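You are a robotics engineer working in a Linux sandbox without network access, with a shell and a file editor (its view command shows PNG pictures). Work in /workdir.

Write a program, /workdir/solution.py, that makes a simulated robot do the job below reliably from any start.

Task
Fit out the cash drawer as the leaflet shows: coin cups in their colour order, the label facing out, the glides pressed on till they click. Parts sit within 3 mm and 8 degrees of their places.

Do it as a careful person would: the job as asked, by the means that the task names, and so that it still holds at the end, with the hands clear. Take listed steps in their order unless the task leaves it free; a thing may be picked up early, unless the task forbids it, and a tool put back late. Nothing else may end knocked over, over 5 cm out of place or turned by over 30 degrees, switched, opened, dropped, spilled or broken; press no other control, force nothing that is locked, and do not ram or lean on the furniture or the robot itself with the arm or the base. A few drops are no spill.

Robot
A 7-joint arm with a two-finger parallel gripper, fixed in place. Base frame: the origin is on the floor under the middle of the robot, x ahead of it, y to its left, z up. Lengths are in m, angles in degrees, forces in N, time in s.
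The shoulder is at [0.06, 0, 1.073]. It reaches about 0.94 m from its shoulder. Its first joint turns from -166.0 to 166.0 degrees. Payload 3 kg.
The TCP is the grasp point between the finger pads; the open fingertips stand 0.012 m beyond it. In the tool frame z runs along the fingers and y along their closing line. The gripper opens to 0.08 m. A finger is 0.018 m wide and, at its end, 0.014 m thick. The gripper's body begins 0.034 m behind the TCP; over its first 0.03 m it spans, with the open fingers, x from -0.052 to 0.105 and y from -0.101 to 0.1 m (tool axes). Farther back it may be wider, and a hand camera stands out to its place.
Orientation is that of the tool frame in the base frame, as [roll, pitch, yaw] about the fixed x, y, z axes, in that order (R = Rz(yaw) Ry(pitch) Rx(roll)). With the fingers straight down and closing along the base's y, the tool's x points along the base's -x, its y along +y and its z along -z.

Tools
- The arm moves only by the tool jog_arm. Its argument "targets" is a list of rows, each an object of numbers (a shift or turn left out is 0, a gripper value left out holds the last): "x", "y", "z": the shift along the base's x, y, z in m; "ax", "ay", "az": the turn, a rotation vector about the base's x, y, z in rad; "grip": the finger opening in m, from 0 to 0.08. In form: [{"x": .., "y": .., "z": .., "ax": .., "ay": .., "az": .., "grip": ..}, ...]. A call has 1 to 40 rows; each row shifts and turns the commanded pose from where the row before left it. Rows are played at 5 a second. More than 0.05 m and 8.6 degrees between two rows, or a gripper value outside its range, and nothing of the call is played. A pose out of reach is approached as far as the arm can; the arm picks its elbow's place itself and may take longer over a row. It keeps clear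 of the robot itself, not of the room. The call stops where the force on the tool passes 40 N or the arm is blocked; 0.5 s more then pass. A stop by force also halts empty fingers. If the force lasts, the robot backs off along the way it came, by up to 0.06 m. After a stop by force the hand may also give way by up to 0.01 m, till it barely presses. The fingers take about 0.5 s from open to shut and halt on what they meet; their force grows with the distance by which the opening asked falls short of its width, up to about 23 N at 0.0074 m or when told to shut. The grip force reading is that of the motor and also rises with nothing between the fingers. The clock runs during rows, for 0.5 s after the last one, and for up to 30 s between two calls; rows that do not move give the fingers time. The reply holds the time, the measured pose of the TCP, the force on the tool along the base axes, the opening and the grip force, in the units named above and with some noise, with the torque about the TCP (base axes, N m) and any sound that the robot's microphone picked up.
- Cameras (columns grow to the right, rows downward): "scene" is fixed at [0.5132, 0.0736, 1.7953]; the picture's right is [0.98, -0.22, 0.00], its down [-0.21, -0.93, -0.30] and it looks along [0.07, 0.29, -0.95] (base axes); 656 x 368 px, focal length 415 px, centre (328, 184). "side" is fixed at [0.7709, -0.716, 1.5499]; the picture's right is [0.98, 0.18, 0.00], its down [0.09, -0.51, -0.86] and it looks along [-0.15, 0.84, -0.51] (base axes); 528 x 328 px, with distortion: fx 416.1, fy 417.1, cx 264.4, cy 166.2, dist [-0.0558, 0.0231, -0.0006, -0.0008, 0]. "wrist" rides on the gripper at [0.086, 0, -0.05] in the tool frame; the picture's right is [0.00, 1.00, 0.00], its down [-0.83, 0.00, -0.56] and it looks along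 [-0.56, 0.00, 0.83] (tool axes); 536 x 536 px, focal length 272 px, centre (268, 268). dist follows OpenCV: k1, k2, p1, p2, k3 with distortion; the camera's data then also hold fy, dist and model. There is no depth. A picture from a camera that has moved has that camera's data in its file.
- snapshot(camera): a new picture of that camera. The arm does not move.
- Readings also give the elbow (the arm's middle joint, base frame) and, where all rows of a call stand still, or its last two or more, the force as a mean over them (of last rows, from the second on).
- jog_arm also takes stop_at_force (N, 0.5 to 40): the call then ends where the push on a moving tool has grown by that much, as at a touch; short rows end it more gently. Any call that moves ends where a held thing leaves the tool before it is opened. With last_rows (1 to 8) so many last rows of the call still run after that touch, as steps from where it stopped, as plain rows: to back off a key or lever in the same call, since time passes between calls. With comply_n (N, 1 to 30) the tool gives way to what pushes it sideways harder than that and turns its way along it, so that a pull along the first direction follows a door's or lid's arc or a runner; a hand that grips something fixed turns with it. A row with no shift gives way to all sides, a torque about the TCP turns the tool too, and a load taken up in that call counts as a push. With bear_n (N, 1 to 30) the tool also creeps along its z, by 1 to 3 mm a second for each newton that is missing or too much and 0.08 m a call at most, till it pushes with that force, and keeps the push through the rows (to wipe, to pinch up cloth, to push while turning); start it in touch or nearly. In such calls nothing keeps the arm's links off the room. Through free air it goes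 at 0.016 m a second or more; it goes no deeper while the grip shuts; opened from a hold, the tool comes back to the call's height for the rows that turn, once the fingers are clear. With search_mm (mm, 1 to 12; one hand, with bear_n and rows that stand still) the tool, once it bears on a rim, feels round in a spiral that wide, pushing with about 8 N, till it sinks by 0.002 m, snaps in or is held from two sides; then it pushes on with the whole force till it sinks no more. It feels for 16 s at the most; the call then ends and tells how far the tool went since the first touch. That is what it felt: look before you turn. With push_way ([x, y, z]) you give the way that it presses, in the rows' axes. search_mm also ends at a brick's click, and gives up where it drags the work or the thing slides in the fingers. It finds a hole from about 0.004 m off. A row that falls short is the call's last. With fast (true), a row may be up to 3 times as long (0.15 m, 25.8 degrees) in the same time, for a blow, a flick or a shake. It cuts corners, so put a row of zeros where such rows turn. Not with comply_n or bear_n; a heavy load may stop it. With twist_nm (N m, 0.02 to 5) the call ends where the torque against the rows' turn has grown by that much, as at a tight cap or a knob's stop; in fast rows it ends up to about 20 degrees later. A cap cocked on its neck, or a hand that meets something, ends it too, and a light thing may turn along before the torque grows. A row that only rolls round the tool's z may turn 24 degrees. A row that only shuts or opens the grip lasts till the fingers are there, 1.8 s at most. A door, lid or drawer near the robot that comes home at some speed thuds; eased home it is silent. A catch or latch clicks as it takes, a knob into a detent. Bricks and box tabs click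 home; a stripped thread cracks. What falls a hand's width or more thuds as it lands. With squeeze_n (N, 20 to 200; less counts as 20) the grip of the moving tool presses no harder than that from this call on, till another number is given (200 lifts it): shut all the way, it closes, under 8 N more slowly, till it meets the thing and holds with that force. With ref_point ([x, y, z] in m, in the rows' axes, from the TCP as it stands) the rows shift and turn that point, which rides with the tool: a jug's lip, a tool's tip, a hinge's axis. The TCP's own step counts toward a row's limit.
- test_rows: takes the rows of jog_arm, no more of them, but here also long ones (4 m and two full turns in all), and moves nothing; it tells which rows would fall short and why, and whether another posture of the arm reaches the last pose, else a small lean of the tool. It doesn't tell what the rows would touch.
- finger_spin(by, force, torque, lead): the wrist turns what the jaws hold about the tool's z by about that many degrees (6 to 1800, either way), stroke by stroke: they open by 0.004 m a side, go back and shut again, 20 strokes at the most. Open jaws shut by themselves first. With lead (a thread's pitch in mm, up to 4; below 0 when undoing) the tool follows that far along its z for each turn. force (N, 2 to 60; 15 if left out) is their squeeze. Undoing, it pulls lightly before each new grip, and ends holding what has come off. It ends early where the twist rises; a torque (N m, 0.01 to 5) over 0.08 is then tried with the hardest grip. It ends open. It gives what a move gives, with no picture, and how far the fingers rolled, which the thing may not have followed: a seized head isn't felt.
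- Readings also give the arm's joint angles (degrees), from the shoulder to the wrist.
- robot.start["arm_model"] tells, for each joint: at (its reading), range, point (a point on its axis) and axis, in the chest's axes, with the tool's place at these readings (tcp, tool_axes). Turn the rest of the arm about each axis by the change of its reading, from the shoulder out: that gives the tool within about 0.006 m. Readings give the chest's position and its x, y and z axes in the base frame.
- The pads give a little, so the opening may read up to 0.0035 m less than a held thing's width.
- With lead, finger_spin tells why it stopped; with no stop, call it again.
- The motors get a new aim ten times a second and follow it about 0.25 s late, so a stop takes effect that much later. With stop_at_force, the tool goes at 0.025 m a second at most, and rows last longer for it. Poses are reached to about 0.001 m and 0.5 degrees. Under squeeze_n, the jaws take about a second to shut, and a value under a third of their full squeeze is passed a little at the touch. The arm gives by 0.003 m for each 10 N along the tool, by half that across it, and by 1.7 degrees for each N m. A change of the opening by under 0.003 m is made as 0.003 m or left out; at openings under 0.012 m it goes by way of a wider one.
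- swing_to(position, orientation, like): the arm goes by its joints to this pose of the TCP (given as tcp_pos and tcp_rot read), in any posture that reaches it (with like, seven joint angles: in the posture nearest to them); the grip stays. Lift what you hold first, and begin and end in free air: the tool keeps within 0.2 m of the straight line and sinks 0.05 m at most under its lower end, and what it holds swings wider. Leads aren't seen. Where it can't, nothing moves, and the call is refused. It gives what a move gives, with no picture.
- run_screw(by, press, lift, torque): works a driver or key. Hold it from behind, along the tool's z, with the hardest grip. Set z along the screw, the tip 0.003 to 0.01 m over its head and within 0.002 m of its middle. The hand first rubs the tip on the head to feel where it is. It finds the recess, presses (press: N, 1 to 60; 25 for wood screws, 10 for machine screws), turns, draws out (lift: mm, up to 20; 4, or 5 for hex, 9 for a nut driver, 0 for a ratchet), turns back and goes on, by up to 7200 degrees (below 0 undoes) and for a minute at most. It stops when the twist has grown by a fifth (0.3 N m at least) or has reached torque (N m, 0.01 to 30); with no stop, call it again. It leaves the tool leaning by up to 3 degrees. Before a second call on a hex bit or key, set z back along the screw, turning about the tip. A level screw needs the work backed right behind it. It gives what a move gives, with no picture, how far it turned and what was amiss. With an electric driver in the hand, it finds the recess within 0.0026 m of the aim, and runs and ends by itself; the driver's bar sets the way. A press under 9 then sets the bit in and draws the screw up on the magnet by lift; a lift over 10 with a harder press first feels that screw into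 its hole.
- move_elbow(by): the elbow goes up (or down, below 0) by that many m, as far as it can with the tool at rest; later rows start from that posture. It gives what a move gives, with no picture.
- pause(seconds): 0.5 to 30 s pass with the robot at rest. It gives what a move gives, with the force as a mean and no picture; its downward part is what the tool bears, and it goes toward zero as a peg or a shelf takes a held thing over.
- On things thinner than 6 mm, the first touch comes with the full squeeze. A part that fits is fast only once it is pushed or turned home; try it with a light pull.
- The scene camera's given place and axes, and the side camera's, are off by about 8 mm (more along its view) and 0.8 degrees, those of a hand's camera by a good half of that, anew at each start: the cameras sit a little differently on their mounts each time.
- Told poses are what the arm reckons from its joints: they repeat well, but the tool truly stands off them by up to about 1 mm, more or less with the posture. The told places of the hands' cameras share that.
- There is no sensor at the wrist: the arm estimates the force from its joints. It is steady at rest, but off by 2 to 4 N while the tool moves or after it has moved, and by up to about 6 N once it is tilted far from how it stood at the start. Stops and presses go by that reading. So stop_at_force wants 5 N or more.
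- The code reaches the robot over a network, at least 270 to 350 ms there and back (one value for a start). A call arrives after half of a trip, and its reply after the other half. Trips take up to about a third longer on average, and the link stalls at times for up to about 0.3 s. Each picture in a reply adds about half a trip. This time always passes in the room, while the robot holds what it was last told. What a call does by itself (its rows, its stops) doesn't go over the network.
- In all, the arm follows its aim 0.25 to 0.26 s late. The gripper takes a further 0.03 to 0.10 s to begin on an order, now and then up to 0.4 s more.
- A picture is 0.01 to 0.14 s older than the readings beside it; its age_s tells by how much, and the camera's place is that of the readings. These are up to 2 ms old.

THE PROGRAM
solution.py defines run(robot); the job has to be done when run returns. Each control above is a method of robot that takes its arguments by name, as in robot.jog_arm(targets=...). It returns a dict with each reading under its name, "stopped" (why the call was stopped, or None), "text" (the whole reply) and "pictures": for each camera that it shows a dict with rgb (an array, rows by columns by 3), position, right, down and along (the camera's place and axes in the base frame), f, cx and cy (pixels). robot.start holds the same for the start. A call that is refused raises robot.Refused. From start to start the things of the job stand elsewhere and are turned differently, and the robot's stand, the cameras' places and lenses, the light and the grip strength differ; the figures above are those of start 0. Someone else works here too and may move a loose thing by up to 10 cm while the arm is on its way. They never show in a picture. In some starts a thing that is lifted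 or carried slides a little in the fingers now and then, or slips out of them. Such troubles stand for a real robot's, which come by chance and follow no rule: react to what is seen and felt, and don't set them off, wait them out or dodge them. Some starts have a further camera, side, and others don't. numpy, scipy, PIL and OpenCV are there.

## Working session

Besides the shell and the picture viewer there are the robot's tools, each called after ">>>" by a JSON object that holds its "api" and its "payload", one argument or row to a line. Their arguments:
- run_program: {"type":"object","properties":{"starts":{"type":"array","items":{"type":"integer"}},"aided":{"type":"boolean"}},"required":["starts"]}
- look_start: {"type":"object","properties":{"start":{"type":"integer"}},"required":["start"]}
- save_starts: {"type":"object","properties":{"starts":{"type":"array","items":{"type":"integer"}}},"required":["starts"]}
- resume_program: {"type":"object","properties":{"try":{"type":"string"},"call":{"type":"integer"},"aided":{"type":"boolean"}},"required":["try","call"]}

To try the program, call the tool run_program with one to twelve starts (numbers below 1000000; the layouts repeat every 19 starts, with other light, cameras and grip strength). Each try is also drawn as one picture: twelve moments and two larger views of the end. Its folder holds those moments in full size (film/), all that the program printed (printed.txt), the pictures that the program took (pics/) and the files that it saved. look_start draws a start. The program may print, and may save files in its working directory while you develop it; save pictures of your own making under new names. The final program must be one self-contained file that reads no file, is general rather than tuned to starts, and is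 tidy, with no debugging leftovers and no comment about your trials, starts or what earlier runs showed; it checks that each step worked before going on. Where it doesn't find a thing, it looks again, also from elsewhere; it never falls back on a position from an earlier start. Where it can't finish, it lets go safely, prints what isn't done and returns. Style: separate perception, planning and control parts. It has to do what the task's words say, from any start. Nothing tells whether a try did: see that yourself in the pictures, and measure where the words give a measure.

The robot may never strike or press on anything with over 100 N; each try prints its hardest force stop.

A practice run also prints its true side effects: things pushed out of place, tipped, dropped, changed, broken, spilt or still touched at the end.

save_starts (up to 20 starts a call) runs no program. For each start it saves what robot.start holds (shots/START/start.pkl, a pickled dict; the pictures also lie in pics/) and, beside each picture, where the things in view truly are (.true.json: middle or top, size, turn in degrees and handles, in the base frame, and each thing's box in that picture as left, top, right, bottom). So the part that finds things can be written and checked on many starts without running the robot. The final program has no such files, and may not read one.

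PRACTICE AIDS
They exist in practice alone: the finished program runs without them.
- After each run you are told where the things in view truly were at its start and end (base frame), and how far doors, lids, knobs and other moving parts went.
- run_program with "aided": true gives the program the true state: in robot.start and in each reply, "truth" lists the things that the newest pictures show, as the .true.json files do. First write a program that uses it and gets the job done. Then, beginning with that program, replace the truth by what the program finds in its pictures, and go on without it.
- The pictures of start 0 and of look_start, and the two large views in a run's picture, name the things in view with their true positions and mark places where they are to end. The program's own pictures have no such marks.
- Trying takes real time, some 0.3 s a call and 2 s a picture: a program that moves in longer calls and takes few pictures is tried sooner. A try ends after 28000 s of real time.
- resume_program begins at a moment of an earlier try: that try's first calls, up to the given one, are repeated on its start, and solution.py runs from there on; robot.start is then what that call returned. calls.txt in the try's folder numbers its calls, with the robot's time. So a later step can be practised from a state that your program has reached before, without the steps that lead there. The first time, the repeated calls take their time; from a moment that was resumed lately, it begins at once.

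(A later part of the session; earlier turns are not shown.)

```bash
cd /workdir && cat src/47_fallen.py src/50_bench.py
```

```text
# ----------------------------------------------------------------------------
# Perception: parts that have fallen, and may lie any way up
# ----------------------------------------------------------------------------

def backdrop(grey):
    """The picture without the bright spots that are no longer than a glide."""
    ends = (22.5 + circle(22, 0)[:, :2]).astype(int)
    lines = [cv2.line(np.zeros((45, 45), np.uint8), a, b, 1) for a, b in zip(ends, ends[12:])]
    return np.max([cv2.morphologyEx(grey, cv2.MORPH_OPEN, line) for line in lines], 0)


def paint_map(picture, paint, white, known):
    """From -1 to 1: how surely each pixel has a colour; 0 where one of the known things may lend it."""
    smooth = cv2.GaussianBlur(picture.rgb.astype(np.float32), (0, 0), 0.7) / white
    share = np.mean([painted(smooth, paint, strictness) for strictness in (1.0, 1.1, 1.2)], 0)
    if paint == "white":
        share *= smooth.min(2) > 1.1 * backdrop(smooth.min(2))
    share = cv2.morphologyEx(share.astype(np.float32), cv2.MORPH_OPEN, np.ones((4, 4)))
    rows, columns = np.nonzero(share)
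    rays, lent = picture.rays(np.c_[columns, rows]), np.zeros(len(rows), bool)
    for shape, T in known:
        lent |= shape.hides(apply(inverse(T), picture.eye + 1000 * rays), apply(inverse(T), picture.eye), 2.0)
    share[rows[lent], columns[lent]] = 0.5
    if paint == "brass":
        share[(share < 0.5) & painted(smooth, "black")] = 0.5
    return 2 * share - 1


def traces(pictures, maps, frame, region, others):
    """Points of a region at which all pictures that could show the colour do, and two at least; the clearest first."""
    points = apply(frame, grid(np.arange(*region[:2], 3), np.arange(*region[2:], 3), np.arange(4, 76, 3)))
    hits = np.array([map_coordinates(m, p.project(points).T[::-1], order=0) for p, m in zip(pictures, maps)])
    points, hits = points[(hits > 0).sum(0) > 1], hits[:, (hits > 0).sum(0) > 1]
    hits *= [picture.shows(points, others) for picture in pictures]
    points, found = points[((hits > 0).sum(0) > 1) & (hits > -0.5).all(0)], []
    while len(points):
        crowd = cKDTree(points).query_ball_point(points, 12, return_length=True)
        if crowd.max() < 10:
            break
        found.append(points[np.linalg.norm(points - points[crowd.argmax()], axis=1) < 25].mean(0))
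        points = points[np.linalg.norm(points - found[-1], axis=1) > 35]
    return found


def attitudes(kind):
    """Turns about a kind's middle, spread evenly over all the ways that it can lie."""
    return [upright(0, 0, 0, yaw) @ pose(turn=(0, tip, 0)) @ upright(0, 0, 0, spin) @ pose(-kind.middle)
            for tip in range(0, 181, 18 if kind.period else 90)
            for yaw in np.linspace(0, 360, max(1, round(20 * math.sin(math.radians(tip)))), endpoint=False)
            for spin in range(0, kind.period or 1, 18)]


def lay_on_colour(pictures, maps, kind, seed, others):
    """Poses near the seed in which a kind's main body covers the most of its colour and the least else, the best first."""
    half, shifts = 70, grid(*[span(15, 2.5)] * 3)
    views, found = [], []
    for picture, values in zip(pictures, maps):
        centre = picture.project(seed).round()
        pixels = centre + grid(span(half, 1), span(half, 1))
        rays = unit(picture.rays(pixels))
        shown = picture.shows(picture.eye + rays * (np.linalg.norm(seed - picture.eye) - 6), others)
        patch = map_coordinates(values, pixels.T[::-1], order=0)
        patch = np.where(shown, patch, np.maximum(patch, 0)).reshape(2 * half + 1, -1).T.astype(np.float32)
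        views.append((picture, centre, patch, np.clip(picture.project(seed + shifts) - centre, -25, 25).round().astype(int) + 25))
    for turn in attitudes(kind):
        body, cover = apply(shifted(turn, seed), kind.shape.corners[0]), 0
        for picture, centre, patch, steps_aside in views:
            stencil = np.zeros((2 * half - 49, 2 * half - 49), np.float32)
            cv2.fillConvexPoly(stencil, cv2.convexHull((picture.project(body) - centre + half - 25).round().astype(np.int32)), 1)
            cover = cover + cv2.matchTemplate(patch, stencil, cv2.TM_CCORR)[steps_aside[:, 1], steps_aside[:, 0]]
        found.append((cover.max(), shifted(turn, seed + shifts[cover.argmax()])))
    return [T for _, T in sorted(found, key=lambda item: -item[0])]


def find_lying(pictures, maps, kind, seed, others):
    """The pose and the fit of a part that lies anyhow near the seed."""
    jitter = np.random.default_rng(0).normal(size=(250, 6)) * np.repeat([1.3, 6.0], 3)
    jitter = np.array([about(kind.middle, six) for six in jitter])

    def shaken(T):
        scores = sum(Sighting(picture, kind.shape, T, others).scores(T @ jitter, 1.6) for picture in pictures)
        return scores.max(), T @ jitter[scores.argmax()]

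    def refined(T, lean):
        return settle(pictures, kind.shape, T, (3, 3, 3, lean, lean, 8), others, (6, 6, 4, 4, 2.5, 2), kind.middle)

    guesses = sorted(map(shaken, lay_on_colour(pictures, maps, kind, seed, others)[:200]), key=lambda item: -item[0])
    T, fit = max((refined(T, 8) for _, T in guesses[:24]), key=lambda found: found[1].merit)
    if kind is GLIDE and bore_is_on_top(pictures, T, others):
        return T @ about(kind.middle, (0, 0, 0, 180, 0, 0)), fit
    standing = refined(levelled(T, kind.middle), 0)
    return standing if tilt_of(T) < 30 and standing[1].support > fit.support - 0.06 else (T, fit)
# ----------------------------------------------------------------------------
# Perception: the parts on the bench and in the hand
# ----------------------------------------------------------------------------

@dataclasses.dataclass(eq=False)
class Part:
    kind: Kind
    pose: np.ndarray
    colour: str = None
    handled: bool = False
    fitted: bool = False
    home: np.ndarray = None    # where it can be put back

    @property
    def fallen(self):
        return tilt_of(self.pose) > 3 + 3 * self.kind.sag

    @property
    def stance(self):
        """The pose that a grip on it refers to."""
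        return self.pose if self.fallen else levelled(self.pose, self.kind.grip)


class Bench:
    """What is known of the drawer, the parts and the hand camera."""

    def __init__(self, picture):
        self.lens = inverse(picture.tool) @ picture.told
        self.mount, self.white = np.eye(4), np.ones(3)
        self.drawer = None
        self.parts = []
        self.misses = []
        self.blocked = []
        self.upset = set()

    def things(self, but=None):
        return [(DRAWER, self.drawer), (LEAFLET, self.drawer)] + [(p.kind.shape, p.pose) for p in self.parts if p is not but]

    def spare(self, kind, colour=None):
        return [p for p in self.parts if p.kind is kind and not p.fitted and colour in (None, p.colour)]

    def missing(self, kind):
        return len(kind.places) - sum(p.kind is kind for p in self.parts)

    def in_drawer(self, part):
        return (abs(apply(inverse(self.drawer), part.pose[:3, 3])[:2]) < (165, 135)).all()

    def doubt(self, part):
        """Forgets a part, and notes that it gave trouble where it seemed to be."""
        if part.handled:
            self.upset.add(part.kind)
        self.misses.append(part)
        self.parts.remove(part)

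    def troubles(self, part):
        return sum(p.kind is part.kind and p.fallen == part.fallen and np.linalg.norm((p.pose - part.pose)[:3, 3]) < 8
                   for p in self.misses)

    def balance(self, picture):
        """Takes the drawer's grey as white."""
        grey = np.median(surface_colours([picture], self.drawer, grid(span(60, 10), [-111], [RIM])), 0)
        self.white = grey / grey.mean()

    def search(self, kind, pictures, region):
        """Adds the standing parts of a kind that are in a region of the drawer's frame and not known yet."""
        yaws = np.arange(0, 180 if kind.is_plate else kind.period or 1, 1.0 if kind.is_long else 4.0)
        prior = (3, 3, 3, kind.sag / 3, 0, 4 * bool(kind.period))
        apart, others, found = (200, 10) if kind.is_long else (14, 14), self.things(), []
        for evidence, T in sweep(pictures, kind.shape, self.drawer, region, kind.levels, yaws, 2.0, 1.3,
                                 self.missing(kind) + 4, others, apart):
            T, fit = settle(pictures, kind.shape, T @ about(kind.grip, (0, 0, 0, kind.sag, 0, 0)), prior, others, pivot=kind.grip)
            part = Part(kind, self.squared(kind, T, pictures))
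            if evidence > 0.12 * len(pictures) and self.troubles(part) < 3:
                found.append((fit.support + 0.3 * evidence - 0.05 * self.troubles(part), part, fit))
        for _, part, fit in sorted(found, key=lambda candidate: -candidate[0]):
            if self.missing(kind) and self.believable(part, pictures, fit):
                self.parts.append(part)

    def forget_moved(self, pictures):
        """Forgets the loose parts that the pictures should show and don't."""
        for part in [p for p in self.parts if not p.fitted and p.kind.is_loose]:
            others = self.things(part)
            if all(picture.shows(apply(part.pose, part.kind.corners), others).mean() > 0.7 for picture in pictures):
                _, fit = settle(pictures, part.kind.shape, part.pose, (1, 1, 0.5, 0, 0, 1), others)
                if not self.believable(part, pictures, fit, part):
                    self.parts.remove(part)

    def paint_maps(self, pictures, paint):
        alike = {"brass": ("brass", "yellow"), "white": ("white", None)}.get(paint, ("brass", paint))
        known = [(LEAFLET, self.drawer)] + [(p.kind.shape, p.pose) for p in self.parts if p.colour in alike]
        return [paint_map(picture, paint, self.white, known) for picture in pictures]

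    def traces(self, kind, pictures, region):
        """(colour, point) wherever a region shows a colour that a missing part of the kind has."""
        paints = [paint for paint in kind.paints if kind is not CUP or all(p.colour != paint for p in self.parts)]
        return [(paint, point) for paint in paints
                for point in traces(pictures, self.paint_maps(pictures, paint), self.drawer, region, self.things())[:4]]

    def identify(self, kind, pictures, paint, seed):
        """Adds the part of a kind that lies at a trace; tells whether there is one."""
        T, fit = find_lying(pictures, self.paint_maps(pictures, paint), kind, seed, self.things())
        part = Part(kind, T, paint)
        if not part.fallen:
            part.pose = self.squared(kind, T, pictures)
        if fit.support > 0.75 and fit.count > 75 and self.rests(part) and self.believable(part, pictures, fit):
            self.parts.append(part)
        return part in self.parts

    def rests(self, part):
        """Whether a part has something under it."""
        points = apply(part.pose, part.kind.samples)
        return points[:, 2].min() < self.drawer[2, 3] + max(LOOSE) + 4 or any(
            shape.distance(apply(inverse(T), points - 2 * Z)) < 2 for shape, T in self.things() if shape is not LEAFLET)

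    def squared(self, kind, T, pictures):
        """Stands a part on the nearest known level, finds a plate's ends, and tells front from back."""
        local = inverse(self.drawer) @ T
        rise = min((level - local[2, 3] for level in kind.levels), key=abs)
        T = shifted(T, rise * Z) if abs(rise) < 2.5 and not kind.sag else T
        about_face = upright(0, 0, 0, 180)
        if kind.is_plate and abs(wrap(yaw_of(local) - yaw_of(kind.places[0]))) > 90:
            T = T @ about_face
        if kind is LABEL and print_on(pictures, T @ about_face) > max(0.06, 2 * print_on(pictures, T)):
            T = T @ about_face
        if kind is LOCK:
            T = max(T, T @ about_face, key=lambda T: faintest(pictures, barrel_shape(), T, self.things()))
        if kind.is_long:
            poses = np.array([T @ pose(along * X) for along in span(30, 0.5)])
            T = poses[sum(Sighting(p, kind.shape, T, self.things()).scores(poses, 0.8) for p in pictures).argmax()]
        return T

    def believable(self, part, pictures, fit, known=None):
        """Whether a fit shows a part of that kind where nothing else is; notes its colour."""
        kind, others = part.kind, self.things(known)
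        middle = apply(part.pose, [kind.middle])
        if fit.support < (0.68 if kind is GLIDE and kind in self.upset else 0.55) or fit.count < 20:
            return False
        if any(shape.distance(apply(inverse(T), middle)) < 3 for shape, T in others[known is not None:]):
            return False
        if kind is GLIDE and (bore_is_on_top(pictures, part.pose, others) or not all(
                outshines_ground(picture, middle[0]) for picture in pictures if picture.shows(middle, others)[0])):
            return False
        colour = paint_of(pictures, kind, part.pose, others, self.white) if kind.paints else None
        if kind.paints and (colour is None or part.colour not in (None, colour)):
            return False
        part.colour = colour
        return True

    def refit(self, part, picture):
        """Measures a part again from near; tells whether it is still there."""
        kind, others = part.kind, self.things(part)
        loose = kind.is_loose
        prior = (*[2.0 if loose else 0.7] * 2, 0.4, kind.sag / 3, 0, (2.0 if loose else 0.5) * bool(kind.period))
        guesses = [part.pose]
        if loose:
            yaws = span(24, 3) if kind.period else [0]
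            guesses += [T for _, T in sweep([picture], kind.shape, part.pose, (-24, 24, -24, 24), [0], yaws, 1.5, 2.0, 2, others)]
        T, fit = max((settle([picture], kind.shape, T, prior, others, (6, 4, 2.5, 2), kind.grip) for T in guesses),
                     key=lambda found: found[1].merit)
        if not self.believable(dataclasses.replace(part, pose=T), [picture], fit, part):
            return False
        if kind.is_plate:
            poses = np.array([T @ pose(along * X) for along in span(5, 0.1)])
            scores = Sighting(picture, plate_ends(*kind.size[::2]), T, others).scores(poses, 0.8)
            T = poses[scores.argmax()]
        part.pose = T
        return True

    def in_hand(self, part, picture, held):
        """The part's pose in the tool frame, from what it was before; it may have slid down and turned since."""
        kind = part.kind
        marks = plate_corners(*kind.size[::2]) if kind.is_plate else kind.shape
        turns = span(30, 1.5) if kind is WEIGHT else np.zeros(1)
        overlap = FINGERTIP - apply(held, kind.size[2] * Z)[2]
        most = 0.0
        for slide in np.arange(-1, max(overlap, 1), 0.5):
            T = shifted(picture.tool @ held, -slide * Z)
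            poses = np.array([T @ upright(0, 0, 0, turn) for turn in turns])
            scores = Sighting(picture, marks, T).scores(poses, 1.0) + 0.04 * (slide <= 1) + 0.04 * (abs(turns) < 2)
            if scores.max() > most:
                most, guess = scores.max(), inverse(picture.tool) @ poses[scores.argmax()] if slide > 1.5 else held

        def placement(x):
            return [picture.tool @ offset(x) @ guess]

        prior = (0.1, 0.15, 0.1) if kind.is_plate else (0.6, 0.15, 1.0)
        fit = fit_edges([(picture, kind.shape, ())], placement, (*prior, *kind.sway), reaches=(6, 4, 2.5, 2))
        return offset(fit.x) @ guess if fit.support > 0.4 else held

    def drawer_in(self, picture):
        """The drawer's pose as this very picture shows it, which cancels the arm's and the camera's errors."""
        T, fit = sight_drawer(picture, self.drawer, np.repeat([0.7, 0.08], 3), self.things()[2:])
        return T if fit.support > 0.4 else self.drawer
```

```bash
cd /workdir && cat src/60_planning.py src/70_arm.py
```

```text
# ----------------------------------------------------------------------------
# Planning: poses that the arm reaches and that touch nothing
# ----------------------------------------------------------------------------

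TWIST_RANGE = (-188.0, 98.0)
SKYLINE = 80.0


def hand_pose(position, heading, lean=0.0):
    """Fingers down, the camera looking toward the heading; a lean swings the fingertips that way."""
    return upright(*position, heading) @ pose(turn=(0, 180, 0)) @ pose(turn=(0, -lean, 0))


def tip_depth(lean):
    """How far the fingertips reach below the tool's point."""
    return FINGERTIP * math.cos(math.radians(lean)) + 8 * abs(math.sin(math.radians(lean)))


def grip_pose(kind, heading, lean, higher=0.0):
    """The tool's pose in the frame of a part that it holds."""
    x, y, z = kind.grip
    return hand_pose((x, y, max(z, kind.tips + tip_depth(lean)) + higher), heading, lean)


class Reach:
    """What the arm can reach, from the lengths in its model."""

    def __init__(self, start):
        model = start["arm_model"]
        axes, origin = np.array(start["chest axes"]), 1000 * np.array(start["chest position"])
        self.shoulder, elbow, wrist, tcp = 1000 * np.array([*(model["point"][i] for i in (1, 3, 4)), model["tcp"]]) @ axes + origin
        self.length = np.linalg.norm(elbow - self.shoulder) + np.linalg.norm(wrist - elbow)
        fingers = np.array(model["tool_axes"][2]) @ axes
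        self.back, self.aside = (tcp - wrist) @ fingers, np.linalg.norm(np.cross(tcp - wrist, fingers))

    def slack(self, T):
        """How much farther the arm could stretch."""
        x, y, z = apply(inverse(T), self.shoulder)
        return self.length - math.hypot(math.hypot(x, y) - self.aside, z + self.back)

    def bearing(self, position):
        return math.degrees(math.atan2(*(position - self.shoulder)[1::-1]))

    def posture(self, T):
        """Position, tilt of the fingers as a rotation vector, and twist of the last joint."""
        axis = np.cross(-Z, T[:3, 2])
        tilt = unit(axis) * math.degrees(math.atan2(np.linalg.norm(axis), -T[2, 2]))
        heading = yaw_of(pose(turn=-tilt) @ T) + 180
        middle = np.mean(TWIST_RANGE)
        return np.r_[T[:3, 3], tilt, middle + wrap(self.bearing(T[:3, 3]) - heading - middle)]

    def tool(self, posture):
        return moved(hand_pose(posture[:3], self.bearing(posture[:3]) - posture[6]), np.r_[0, 0, 0, posture[3:6]])

    def allows(self, T, slack=3.0):
        return self.slack(T) >= slack and TWIST_RANGE[0] <= self.posture(T)[6] <= TWIST_RANGE[1]


class Planner:
    """Chooses viewpoints, grips and routes among the things on the bench."""

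    def __init__(self, reach, bench):
        self.reach, self.bench = reach, bench

    def clearance(self, points, but=None):
        """The distance from points to the nearest thing."""
        least = np.inf
        for shape, T in self.bench.things(but):
            local, corners = apply(inverse(T), points), np.vstack(shape.corners)
            near = ((local > corners.min(0) - 25) & (local < corners.max(0) + 25)).all(1)
            if near.any():
                least = min(least, shape.distance(local[near]))
        return least

    def viewpoint(self, target, heading, distance, lean=0.0):
        """A pose from which the camera looks at a point of the drawer's frame, about as asked."""
        hand = hand_points(80)
        choices = grid(span(90, 10), np.arange(0, 45, 5), (0, 30, 60))
        for turn, more, back in choices[np.argsort(abs(choices) @ (1, 1.5, 1))]:
            T = self.bench.drawer @ hand_pose(target, heading + turn, lean + more)
            T = T @ pose(-apply(self.bench.lens, (distance + back) * Z))
            points = apply(T, hand)
            if (self.reach.allows(T, 15) and points[:, 2].min() > self.bench.drawer[2, 3] + SKYLINE
                    and self.clearance(points) > 20):
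                return T
        raise Setback("no viewpoint is within reach")

    def rating(self, T, part, opening, least):
        """The cost of a tool pose at a part; infinite if the arm can't take it or the hand has not the least room."""
        hand = hand_points(opening)
        over_boards = apply(T, hand[hand[:, 2] < -30])[:, 2].min() - self.bench.drawer[2, 3] - max(LOOSE)
        if over_boards < least or not self.reach.allows(T):
            return np.inf
        room = min(self.clearance(apply(T, hand), part), over_boards)
        cost = 0.5 * max(0, 25 - self.reach.slack(T)) + 2 * max(0, 5 - room) + 0.02 * abs(self.reach.posture(T)[6])
        cost += 50 * sum(np.linalg.norm(T[:3, 3] - B[:3, 3]) < 12 and abs(T[:3, 1] @ B[:3, 1]) > 0.87 for B in self.bench.blocked)
        return cost if room > least else np.inf

    def hold(self, part, start, goal):
        """The best hold for carrying a part from a pose to a goal pose, which may be None.

        Gives the tool's pose in the part's frame and the goal turned as suits the arm, or None.
        """
        kind, best, least = part.kind, None, np.inf
        turns = np.arange(0, 360, kind.period or 10)

        @functools.cache
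        def cost(at_goal, *grip):
            T = (goal if at_goal else levelled(start, kind.grip)) @ grip_pose(kind, *grip)
            if at_goal and kind is LABEL:
                T = shifted(T, max(0.0, self.bench.drawer[2, 3] + RIM + 18 - T[2, 3]) * Z)
            return self.rating(T, part, opening_for(kind.width), 0.5 if at_goal or goal is None else 2.0)

        for price, *way in sorted((0.4 * abs(lean) + higher, lean, higher) for lean in span(48, 4) for higher in {0, kind.leeway}):
            for heading in kind.headings if price < least else ():
                first = price + cost(False, heading, *way)
                for turn in turns if first < least else ():
                    total = first + (0 if goal is None else cost(True, (heading + turn) % 360, *way))
                    if total < least:
                        best, least = (grip_pose(kind, heading, *way), goal if goal is None else goal @ upright(0, 0, 0, turn)), total
        return best

    def free_spots(self, part):
        """Spots well within the boards' edges with nothing else near, the nearest to a part first."""
        spots = [grid(np.linspace(low[0] + 55, high[0] - 55, 3), np.linspace(low[1] + 55, high[1] - 55, 6), high[2:])
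                 for low, high in BOARDS]
        spots = [spot for spot in apply(self.bench.drawer, np.vstack(spots)) if self.clearance(spot[None] + Z, part) > 24]
        return sorted(spots, key=lambda spot: np.linalg.norm(spot - part.pose[:3, 3]))

    def stopover(self, part, goal):
        """A hold and a free spot for setting a part down where it can be gripped anew for its goal."""
        kind, first = part.kind, self.hold(part, part.pose, None)
        for spot in self.free_spots(part)[:12] if first and kind.is_loose else ():
            for turn in sorted(span(180, 30), key=abs):
                T = upright(*spot, yaw_of(part.pose) + turn)
                if (self.rating(T @ first[0], part, opening_for(kind.width), 0.5) < 8
                        and self.clearance(apply(T, kind.samples), part) > 6 and self.hold(part, T, goal)):
                    return first[0], T
        raise NoRoom(f"the {kind.name} can't be gripped where it is")

    def off_ground(self, points):
        return GROUND.distance(apply(inverse(self.bench.drawer), points))

    def pinches(self, part):
        """(cost, tool pose in the part's frame, width) for the ways in which a fallen part can be gripped from above."""
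        kind, back = part.kind, inverse(part.pose)
        ground = apply(part.pose, kind.corners)[:, 2].min()
        for point, axes, width in kind.pinches:
            point, hand = apply(part.pose, point), hand_points(opening_for(width))
            slopes = {round(math.degrees(math.atan2(-x, y)) / 3) * 3: abs(z)
                      for x, y, z in sorted(np.array(axes) @ back[:3, :3], key=lambda axis: -abs(axis[2])) if abs(z) < 0.3}
            for (heading, slope), turn, lean in itertools.product(slopes.items(), (0, 180), span(48, 8)):
                least = max(0.0, ground + 1.5 + tip_depth(lean) - point[2])
                for higher, aside in itertools.product({max(least, up) for up in (0, 5, 9) if least < 10}, (0, -4, 4)):
                    T = hand_pose(point + higher * Z, heading + turn, lean) @ pose(aside * X)
                    if self.off_ground(apply(T, hand)) > 1 and kind.shape.distance(apply(back @ T, hand)) > 0.3:
                        cost = self.rating(T, part, opening_for(width), 0.5)
                        yield cost + 30 * slope + 1.5 * (higher + abs(aside)), back @ T, width

    def righting(self, part):
        """A grip on a fallen part, its width, and a tool pose in which the part stands on a free spot as upright as can be."""
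        ways = [(cost + tilt_of(hand_pose((0, 0, 0), 0, lean) @ inverse(grip)), grip, width, lean)
                for cost, grip, width in self.pinches(part) if cost < np.inf for lean in np.arange(-48, 33, 4)]
        spots = self.free_spots(part)
        for _, grip, width, lean in sorted(ways, key=lambda way: way[0]):
            body, hand = apply(inverse(grip), part.kind.samples), hand_points(opening_for(width))
            for spot, heading in itertools.product(spots, range(0, 360, 30)):
                T = hand_pose(spot, heading, lean)
                T = shifted(T, (spot - apply(T @ inverse(grip), part.kind.middle)) * (1, 1, 0))
                T = shifted(T, (spot[2] - apply(T, np.vstack([body, hand[hand[:, 2] > -30]]))[:, 2].min()) * Z)
                if self.rating(T, part, opening_for(width), 4.0) < 8 and self.clearance(apply(T, body), part) > 12:
                    return grip, width, T
        raise NoRoom(f"the fallen {part.kind.name} can't be gripped where it lies")

    def tug(self, part):
        """A pose of the shut fingers on top of a hemmed-in part, and the shift that draws it most into the open."""
        body = apply(part.pose, part.kind.shape.corners[0])
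        middle, top = body.mean(0), body[:, 2].max()

        def room(point):
            return min(self.clearance(point[None], part), self.off_ground(point + circle(0.1, 0, 1)) + 8, 35)

        ways = [way for way in np.vstack([circle(length, 0, 16) for length in (10, 20, 35)]) @ self.bench.drawer[:3, :3].T
                if all(room(middle + share * way) > room(middle) - 1 for share in (0.25, 0.5, 0.75))]
        for way in sorted(ways, key=lambda way: 0.05 * np.linalg.norm(way) - room(middle + way)):
            for ahead, heading in itertools.product((0, 5), range(0, 360, 15)):
                T = hand_pose((*middle[:2], top + FINGERTIP) + ahead * unit(way), heading)
                if all(self.rating(shifted(T, share * way), part, 0, 0.5) < np.inf for share in (0, 0.5, 1)):
                    return T, way
        raise Setback(f"the {part.kind.name} is hemmed in")

    def press_pose(self, part, tool):
        """The tool, turned as it is, with its fingertips on a part's crown; a thin edge gets one fingertip."""
        low = np.clip(-40 * tool[2, 0], -7, 7)
        aside = 6 if part.kind.width < 5 else 0
        return shifted(tool, apply(part.pose, part.kind.crown) - apply(tool, (low, aside, 12)))

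    def route(self, start, goal, body, length):
        """Poses that lead up, across and down to the goal, with the body's points clear of everything."""
        floor = self.bench.drawer[2, 3] + SKYLINE

        def raised(T):
            return shifted(T, max(0.0, floor - apply(T, body)[:, 2].min()) * Z)

        first, last = self.reach.posture(raised(start)), self.reach.posture(raised(goal))
        porch = np.r_[apply(self.bench.drawer, (0, -110, 0))[:2], max(first[2], last[2]), 0, 0, 0]
        for corners in ([first, last], [first, np.r_[porch, first[6]], np.r_[porch, last[6]], last]):
            across = [raised(start)] + [raised(T) for a, b in zip(corners, corners[1:]) for T in self.sweep(a, b, length)]
            if all(self.reach.slack(T) > 0 and LEAFLET.distance(apply(inverse(self.bench.drawer) @ T, body)) > 4 for T in across):
                break
        poses = [start] + across + [goal]
        return [T for a, b in zip(poses, poses[1:]) if np.abs(change(a, b)).max() > 0.3 for T in steps(a, b, length + 2, 8)]

    def sweep(self, a, b, length):
        way = b - a
        turn = abs(way[6] - wrap(self.reach.bearing(b[:3]) - self.reach.bearing(a[:3])))
        count = max(1, math.ceil(max(np.linalg.norm(way[:3]) / length, math.hypot(turn, *way[3:6]) / 7)))
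        return [self.reach.tool(a + way * (i + 1) / count) for i in range(count)]
# ----------------------------------------------------------------------------
# Control: the arm
# ----------------------------------------------------------------------------

class Arm:
    """Moves the tool and keeps the newest readings."""

    def __init__(self, robot):
        self.robot, self.clicks = robot, 0
        self._read(robot.start)

    def _read(self, reply):
        self.tool = pose(1000 * np.array(reply["tcp_pos"]))
        self.tool[:3, :3] = Rotation.from_euler("xyz", reply["tcp_rot"], degrees=True).as_matrix()
        self.opening = 1000 * reply["opening"]
        self.force = np.array(reply.get("mean force", reply["force"]))
        self.joints = reply["joint angles"]
        self.stopped = reply["stopped"]
        self.clicks += "heard:" in reply["text"] and any(sound in reply["text"].split("heard:")[1] for sound in ("snap", "click"))

    def follow(self, poses, **options):
        """Goes through the poses, one a row; tells whether it came to the end."""
        at = self.tool
        for first in range(0, len(poses), 40):
            rows = []
            for T in poses[first:first + 40]:
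                way, at = change(at, T), T
                rows.append(dict(zip(("x", "y", "z", "ax", "ay", "az"), map(float, np.r_[way[:3] / 1000, np.radians(way[3:])]))))
            self._read(self.robot.jog_arm(targets=rows, **options))
            if self.stopped:
                return False
        return True

    def move(self, goal, length, **options):
        return self.follow(steps(self.tool, goal, length), **options)

    def steer(self, goal, length, **options):
        """Like move, but leaves the smallest errors alone, since the joints stick and then jump."""
        way, axes = change(self.tool, goal), np.array([unit(goal[:2, 3]), unit(goal[1::-1, 3] * (-1, 1))])
        aside = axes @ way[:2]
        way[:2] = aside * np.select([abs(aside) < 0.25, abs(aside) < 1.5], [0, 0.65], 1) @ axes
        way[3:] *= abs(way[3:]) > 0.3
        return self.move(moved(self.tool, way), length, **options)

    def grip(self, opening):
        if abs(opening - self.opening) > 1 or self.stopped:
            self._read(self.robot.jog_arm(targets=[{"grip": opening / 1000}]))

    def feel(self, width, force):
        """Bears down and feels round for a hole."""
        self._read(self.robot.jog_arm(targets=[{"z": 0.0}] * 5, bear_n=force, search_mm=width, push_way=[0, 0, -1]))

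    def rest(self, seconds=0.5):
        self._read(self.robot.pause(seconds=seconds))

    def raise_elbow(self):
        if abs(self.joints[2]) > 20:
            self._read(self.robot.move_elbow(by=0.15))

    def picture(self, camera="wrist"):
        self.rest()
        data = self.robot.snapshot(camera=camera)["pictures"][camera]
        return Picture(data, self.tool, self.opening) if camera == "wrist" else Picture(data)
```

```bash
cd /workdir && cat src/75_hand.py src/80_job.py
```

```text
# ----------------------------------------------------------------------------
# Control: taking, carrying, fitting and pressing a part
# ----------------------------------------------------------------------------

TOUCH = 8.0
CLEAR, HOVER = 40.0, 55.0
SLIDE = 8.0

# How a part is offered to its place, round by round: the gap at which it is lined up, and the sidesteps tried.
OFFERS = [(2, [(0, 0)]),
          (5, [(0, 0), (0.8, 0), (-0.8, 0), (0, 0.7), (0, -0.7)]),
          (9, [(0, 0), (0.8, 0.7), (-0.8, 0.7), (0.8, -0.7), (-0.8, -0.7), (1.6, 0), (-1.6, 0), (0, 1.4), (0, -1.4)])]


class Hand:
    """The arm among the things on the bench, with the part that it holds."""

    def __init__(self, arm, planner):
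        self.arm, self.planner, self.bench = arm, planner, planner.bench
        self.part = self.held = self.width = None

    def travel(self, goal):
        body = hand_points(round(self.arm.opening))
        if self.part:
            body = np.vstack([body, apply(self.held, self.part.kind.corners) + SLIDE * Z])
        if not self.arm.follow(self.planner.route(self.arm.tool, goal, body, 20 if self.part else 40)):
            raise Setback("the arm was stopped on its way")

    def rise(self, by, length=8):
        return self.arm.move(shifted(self.arm.tool, by * Z), length)

    def sink(self, by):
        return self.arm.move(shifted(self.arm.tool, -max(by, 0.0) * Z), 1.5, stop_at_force=TOUCH)

    def approach(self, goal, heights):
        """Comes down to these heights over the goal, one after the other; False at a touch."""
        for height in heights:
            stage = shifted(goal, height * Z)
            if not self.arm.steer(stage, np.clip((self.arm.tool[2, 3] - stage[2, 3]) / 4, 1.0, 5.0), stop_at_force=TOUCH):
                return False
        return True

    def line_up(self, goal, within):
        """Backs off and comes in again till the tool stands right at the goal; False at a touch."""
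        arm, away = self.arm, self.bench.drawer[:3, :3] @ (3, -1.5, 4)
        for _ in range(8):
            error = change(arm.tool, goal)
            if np.linalg.norm(error[:2]) < within and abs(error[3:]).max() < 0.45:
                break
            aim = moved(arm.tool, error * 0.5)
            if not arm.follow([shifted(aim, away), shifted(aim, away), aim], stop_at_force=TOUCH):
                return False
        return True

    def picture(self):
        return self.arm.picture().mounted(self.bench.mount)

    def look(self, *view):
        self.travel(self.planner.viewpoint(*view))
        self.arm.grip(80)
        return self.picture()

    def sight(self, part, grip):
        """Hovers over a part and measures it; tells whether it stands about as was thought."""
        kind = part.kind
        before = part.stance @ grip
        self.travel(shifted(before, HOVER * Z) @ pose(57 * X * (kind is LONG_DIVIDER)))
        self.arm.grip(opening_for(kind.width))
        if not self.bench.refit(part, self.picture()):
            raise Setback(f"the {kind.name} is not where it was")
        return abs(change(before, part.stance @ grip)).max() < 5

    def grasps(self):
        return max(0.35 * self.width, self.width - 4) < self.arm.opening < 1.06 * self.width + 2

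    def take(self, part, grip, width):
        arm, kind, goal = self.arm, part.kind, part.stance @ grip
        part.handled, self.width = True, width
        if not self.approach(goal, (26, 16, 6, 0)):
            self.rise(1.5)
            if arm.tool[2, 3] > goal[2, 3] + 6:
                self.bench.blocked.append(goal)
                raise Setback(f"the fingers met something over the {kind.name}")
        arm.grip(0)
        if not self.grasps():
            arm.grip(opening_for(width))
            self.bench.blocked.append(goal)
            raise Setback(f"the fingers missed the {kind.name}")
        miss = change(np.eye(4), inverse(arm.tool) @ part.pose @ grip)
        self.part, self.held = part, offset(miss * (1, 0, 1, 0, 1, 0)) @ inverse(grip)
        if part.home is None or not self.bench.in_drawer(part):
            part.home = part.pose
        if not self.rise(20, 4):
            raise Setback(f"the {kind.name} did not come up")

    def holding(self):
        if self.part and not self.grasps():
            self.part = None
        return self.part is not None

    def height(self):
        """The height of the held part's foot in the drawer's frame."""
        return (self.arm.tool @ self.held)[2, 3] - self.bench.drawer[2, 3]

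    def confirm_hold(self):
        name = self.part.kind.name
        if not self.holding():
            raise Setback(f"the {name} slipped out")

    def measure(self):
        """Looks at the held part and the drawer together; gives the drawer's pose."""
        part, picture = self.part, self.picture()
        self.confirm_hold()
        if not part.kind.is_long:
            self.held = self.bench.in_hand(part, picture, self.held)
        part.pose = picture.tool @ self.held
        return self.bench.drawer_in(picture)

    def offer(self, goal, gap, lead, lowest):
        """Lines the held part up at a height over a pose, and lowers it till it touches or is down to lowest."""
        level, back = goal[2, 3] - self.bench.drawer[2, 3], inverse(self.held)
        x, y, _, turn = lead[0] if lead else (0, 0, 0, 0)
        way = [goal @ pose((x, y, z - level), (0, turn, 0)) @ back for x, y, z, turn in [(x, y, gap, turn), *lead]]
        if self.approach(way[0], (5, 0)) and self.line_up(way[0], self.part.kind.play):
            stages = zip([self.arm.tool] + way[1:], way[1:])
            self.arm.follow([T for a, b in stages for T in steps(a, b, 1.0, 1.5)], stop_at_force=1.5 * TOUCH)
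            self.sink(self.height() - lowest)

    def lower(self, goal, mouth, entered, lowest=0.0, lead=()):
        """Lowers the held part toward a pose, and tries round it till its foot has come below entered.

        A divider's slide in the fingers can't be seen; it shows in that it ends twice at one height far below the mouth.
        """
        kind, place, ends = self.part.kind, inverse(self.bench.drawer) @ goal, []
        lowest = max(lowest, place[2, 3] - 1.5)
        for gap, sidesteps in OFFERS:
            self.travel(shifted(goal, (max(RIM, mouth) + 18 - place[2, 3]) * Z) @ inverse(self.held))
            drawer = self.measure()
            for x, y in sidesteps:
                self.offer(drawer @ shifted(place, (x, y, 0)), mouth + gap, lead, lowest)
                if self.height() > entered and gap > 5 and x == y == 0 and not kind.is_plate:
                    self.arm.feel(3.0, 10)
                    self.sink(self.height() - lowest)
                self.confirm_hold()
                end = self.height()
                if end < entered or kind.is_long and end < mouth - 26 and any(abs(end - other) < 0.8 for other in ends):
                    return
                ends.append(end)
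                self.rise(mouth + gap + 7 - end, 3)
        raise Setback(f"the {kind.name} does not go in")

    def insert(self, goal):
        """Puts the held part into its place in the drawer and lets go."""
        kind = self.part.kind
        self.lower(goal, kind.mouth, kind.entered, kind.lowest, kind.lead)
        self.release(goal)

    def set_down(self, spot):
        """Stands the held part on a board, or in its slot there, and lets go."""
        level = spot[2, 3] - self.bench.drawer[2, 3]
        self.lower(spot, level + SLOT_DEPTH, level + 9)
        self.release(spot)

    def stand_up(self, part, grip, width, tool):
        """Takes a fallen part, turns it about upright with this pose of the tool and sets it down."""
        self.travel(shifted(part.pose @ grip, HOVER * Z))
        self.arm.grip(opening_for(width))
        self.take(part, grip, width)
        self.travel(shifted(tool, 20 * Z))
        self.confirm_hold()
        self.let_down(23)

    def let_down(self, depth):
        """Lowers the held part till it touches, by this much at most, and lets go."""
        if not self.sink(depth):
            self.rise(2)
        self.arm.grip(self.arm.opening + 4)
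        self.arm.rest(1.0)
        self.release(self.arm.tool @ self.held)

    def drag(self, tool, way):
        """Sets the shut fingers on a part with this pose of the tool, and draws it along the way."""
        self.travel(shifted(tool, HOVER * Z))
        self.arm.grip(0)
        if self.approach(tool, (26, 10)) and not self.sink(18):
            self.arm.move(shifted(self.arm.tool, way), 2, bear_n=TOUCH)
        self.rise(CLEAR)

    def release(self, at):
        self.arm.grip(opening_for(self.width))
        self.part.pose, self.part = at, None
        self.rise(CLEAR)

    def press(self, part, force):
        """Presses on a part with the fingertips; gives how far it then stands above its place, and how far they slid."""
        arm, tool = self.arm, self.planner.press_pose(part, self.arm.tool)
        arm.grip(50 if part.kind is PULL else 0)
        arm.move(shifted(tool, (arm.tool[2, 3] - tool[2, 3]) * Z), 8)
        if self.approach(tool, (14,)):
            arm.steer(shifted(tool, -(force / 2 + 4) * Z), 1.2, stop_at_force=force)
        else:
            arm.move(shifted(arm.tool, (tool[2, 3] - 6 - arm.tool[2, 3]) * Z), 1.2, stop_at_force=force)
        error = change(tool, arm.tool)
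        self.rise(25)
        return error[2] - 0.8, np.linalg.norm(error[:2])

    def withdraw(self):
        """Puts back what it holds, and comes up clear of everything."""
        if self.holding():
            try:
                if tilt_of(self.part.home) > 10 or self.part.fallen:
                    raise Setback("the part has no place to go back to")
                self.set_down(self.part.home)
            except Setback:
                if self.holding():
                    self.let_down(self.height())
        self.rise(max(0.0, self.bench.drawer[2, 3] + SKYLINE + 30 - self.arm.tool[2, 3]))
# ----------------------------------------------------------------------------
# Control: the steps of the job
# ----------------------------------------------------------------------------

# A view is the point looked at, the heading, the distance and the lean, in the drawer's frame.
OVERVIEW = ((0, -20, 30), 90, 300, 0)
SURVEY = [(AHEAD, ((0, -150, 30), 90, 200, 0)), (None, ((150, -40, 30), 10, 230, 0)),
          (RIGHT, ((300, -50, 20), 10, 270, -15)), (RIGHT, ((290, -60, 20), 90, 280, -15)),
          (LEAFLET, ((90, 170, 100), 90, 240, 25)),
          (LEFT, ((-290, -60, 20), 90, 280, -15)), (LEFT, ((-300, -50, 20), 180, 280, -15)),
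          (None, ((-140, -40, 30), 180, 230, 15)), (AHEAD, ((0, -130, 30), 270, 200, -15))]


class Job:
    def __init__(self, robot):
        self.arm, self.reach = Arm(robot), Reach(robot.start)
        self.cameras = list(robot.start["pictures"])
        self.bench = Bench(self.arm.picture())
        self.planner = Planner(self.reach, self.bench)
        self.hand = Hand(self.arm, self.planner)
        self.order = None

    def find_drawer(self):
        """Spots the drawer with all cameras, from several stands of the arm if need be, and confirms it from near."""
        arm, reach = self.arm, self.reach
        ahead = reach.bearing(arm.tool[:3, 3])
        for turn in (0, -45, 45, 0, -90, 90):
            for guess in spot_drawer([arm.picture(camera) for camera in self.cameras], reach.shoulder)[:2]:
                self.bench.drawer = guess
                picture = self.hand.look(*OVERVIEW)
                sight = catch_drawer(picture, guess, 42)
                if sight:
                    return picture, *sight
            stand = reach.posture(hand_pose(apply(upright(*reach.shoulder, ahead + turn), (330, 0, 90)), ahead + turn))
            arm.move(shifted(arm.tool, max(0.0, stand[2] - arm.tool[2, 3]) * Z), 40)
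            arm.follow(self.planner.sweep(reach.posture(arm.tool), stand, 40))
        raise Setback("the drawer was not found")

    def survey(self):
        """Looks at the drawer from all round to measure it and the camera; finds the parts and reads the leaflet."""
        bench, sights = self.bench, [self.find_drawer()]
        overview, seen, _ = sights[0]
        guess, pictures = upright(*seen[:3, 3], yaw_of(seen)), collections.defaultdict(list, {AHEAD: [overview]})
        for subject, view in SURVEY:
            bench.mount, bench.drawer = calibrate(sights, guess)
            self.arm.raise_elbow()
            picture = self.hand.look(*view)
            pictures[subject].append(picture)
            sight = catch_drawer(picture, bench.drawer, 15)
            if sight:
                sights.append((picture, *sight))
        bench.mount, bench.drawer = calibrate(sights, guess)
        for picture in itertools.chain(*pictures.values()):
            picture.mounted(bench.mount)
        bench.balance(overview)
        for kind in KINDS:
            bench.search(kind, pictures[kind.store], kind.store)
        self.order = read_cup_order(pictures[LEAFLET][0], bench.drawer, bench.white)

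    def read_leaflet(self):
        """Looks at the leaflet from other sides till the cups' order is clear."""
        for x, distance in ((130, 170), (0, 200), (-120, 190), (60, 300)):
            if self.order is None:
                picture = self.hand.look((x, 160, 80), 90, distance, 25)
                self.order = read_cup_order(picture, self.bench.drawer, self.bench.white)
        if self.order is None:
            raise Setback("the cups' order could not be read")

    def views(self, point, distance, count):
        """Pictures of a point of the drawer's frame from several sides."""
        headings = (90, 10, 200) if point[0] > 0 else (90, 180, 340)
        return [self.hand.look(point, heading, distance, -15) for heading in headings[:count]]

    def look_round(self, kind, x, y):
        """Brings what is known of the parts round a place up to date; fallen ones of the kind are looked at from near."""
        bench, upset = self.bench, kind in self.bench.upset
        region = (x - 220, min(x + 220, RIGHT[1]), max(y - 220, RIGHT[2]), y + 220)
        pictures = self.views((x, y, 20), 280, 2 + upset)
        bench.forget_moved(pictures)
        for paint, point in bench.traces(kind, pictures, region) if upset else ():
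            with contextlib.suppress(Setback):
                if not bench.missing(kind) or bench.identify(kind, self.views(apply(inverse(bench.drawer), point), 190, 3), paint, point):
                    break
        for other in filter(bench.missing, KINDS):
            bench.search(other, pictures, region)

    def find(self, kind, colour):
        """A spare part of a kind; missing ones are looked for under the hand, on their board and then all round."""
        bench = self.bench
        here, home = apply(inverse(bench.drawer), self.arm.tool[:3, 3])[:2], np.reshape(kind.store, (2, 2)).mean(1)
        around = sorted(grid((-300, 0, 300), (-150, 40)), key=lambda spot: np.linalg.norm(spot - here))
        for looks, spot in enumerate([here, home, *around]):
            if bench.spare(kind, colour) and (looks > 1 or not bench.missing(kind)):
                break
            if looks > 1:
                bench.upset.add(kind)
            with contextlib.suppress(Setback):
                self.look_round(kind, *spot)
        if not bench.spare(kind, colour):
            raise Setback(f"no {kind.name} was found")
        return min(bench.spare(kind, colour), key=lambda part: (bench.troubles(part), not bench.in_drawer(part), part.fallen,
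                                                                np.linalg.norm(part.pose[:3, 3] - self.reach.shoulder)))

    def fetch(self, part, goal):
        """Takes a part so that it can be put at the goal, by way of a stopover if need be; gives the goal as turned."""
        for _ in range(5):
            hold = self.planner.hold(part, part.pose, goal)
            grip, target = hold or self.planner.stopover(part, goal)
            if self.hand.sight(part, grip):
                self.hand.take(part, grip, part.kind.width)
                if hold:
                    return target
                self.hand.set_down(target)
        raise Setback(f"the {part.kind.name} could not be taken")

    def secure(self, part, goal, clicks):
        """Presses a part home or looks how it stands; tells whether it is in its place."""
        hand, kind = self.hand, part.kind
        if not kind.push:
            hand.rise(HOVER - CLEAR)
            picture = hand.picture()
            if not self.bench.refit(part, picture):
                return False
            error = change(self.bench.drawer_in(picture) @ inverse(self.bench.drawer) @ goal, part.pose)
            return np.linalg.norm(error[:2]) < 3 and abs(error[2]) < 2.5 and np.linalg.norm(error[3:]) < 6
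        for force in (kind.push, kind.push + 7.5, kind.push + 15):
            proud, slide = hand.press(part, force)
            if abs(proud) < 1.8 and (kind is not GLIDE or self.arm.clicks > clicks):
                return True
            if not -1.8 < proud < 14 or slide > 4:
                return False
        return abs(proud) < 0.7

    def attempt(self, part, place):
        """Brings a part a step on: out of a tight spot, onto its foot, or into its place."""
        try:
            if part.fallen:
                self.hand.stand_up(part, *self.planner.righting(part))
            else:
                goal = self.fetch(part, self.bench.drawer @ place)
                clicks = self.arm.clicks
                self.hand.insert(goal)
                part.fitted = bool(self.secure(part, goal, clicks))
                return
        except NoRoom:
            self.hand.drag(*self.planner.tug(part))
        self.bench.doubt(part)

    def fit(self, kind, place, colour):
        """Fits one part, and starts over if that goes wrong."""
        trouble = f"the {kind.name} does not sit in its place"
        for _ in range(12):
            part = self.find(kind, colour)
            try:
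                self.attempt(part, place)
            except Setback as setback:
                trouble = str(setback)
                self.hand.withdraw()
                self.bench.doubt(part)
            if part.fitted:
                return
        raise Setback(trouble)

    def run(self):
        self.survey()
        self.read_leaflet()
        for kind in KINDS:
            for i, place in enumerate(kind.places):
                self.fit(kind, place, self.order[i] if kind is CUP else None)
        self.hand.travel(self.planner.viewpoint(*OVERVIEW))

    def give_up(self):
        if self.bench.drawer is not None:
            self.hand.withdraw()

    def undone(self):
        counts = {kind: len(kind.places) - sum(p.kind is kind and p.fitted for p in self.bench.parts) for kind in KINDS}
        return ", ".join(f"{count} {kind.name}{'s' if count > 1 else ''}" for kind, count in counts.items() if count)


def run(robot):
    job = Job(robot)
    try:
        job.run()
    except (Setback, robot.Refused) as trouble:
        print(f"Stopped: {trouble}.")
        with contextlib.suppress(robot.Refused):
            job.give_up()
    print(f"Not fitted: {job.undone()}." if job.undone() else "The drawer is fitted out.")
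```

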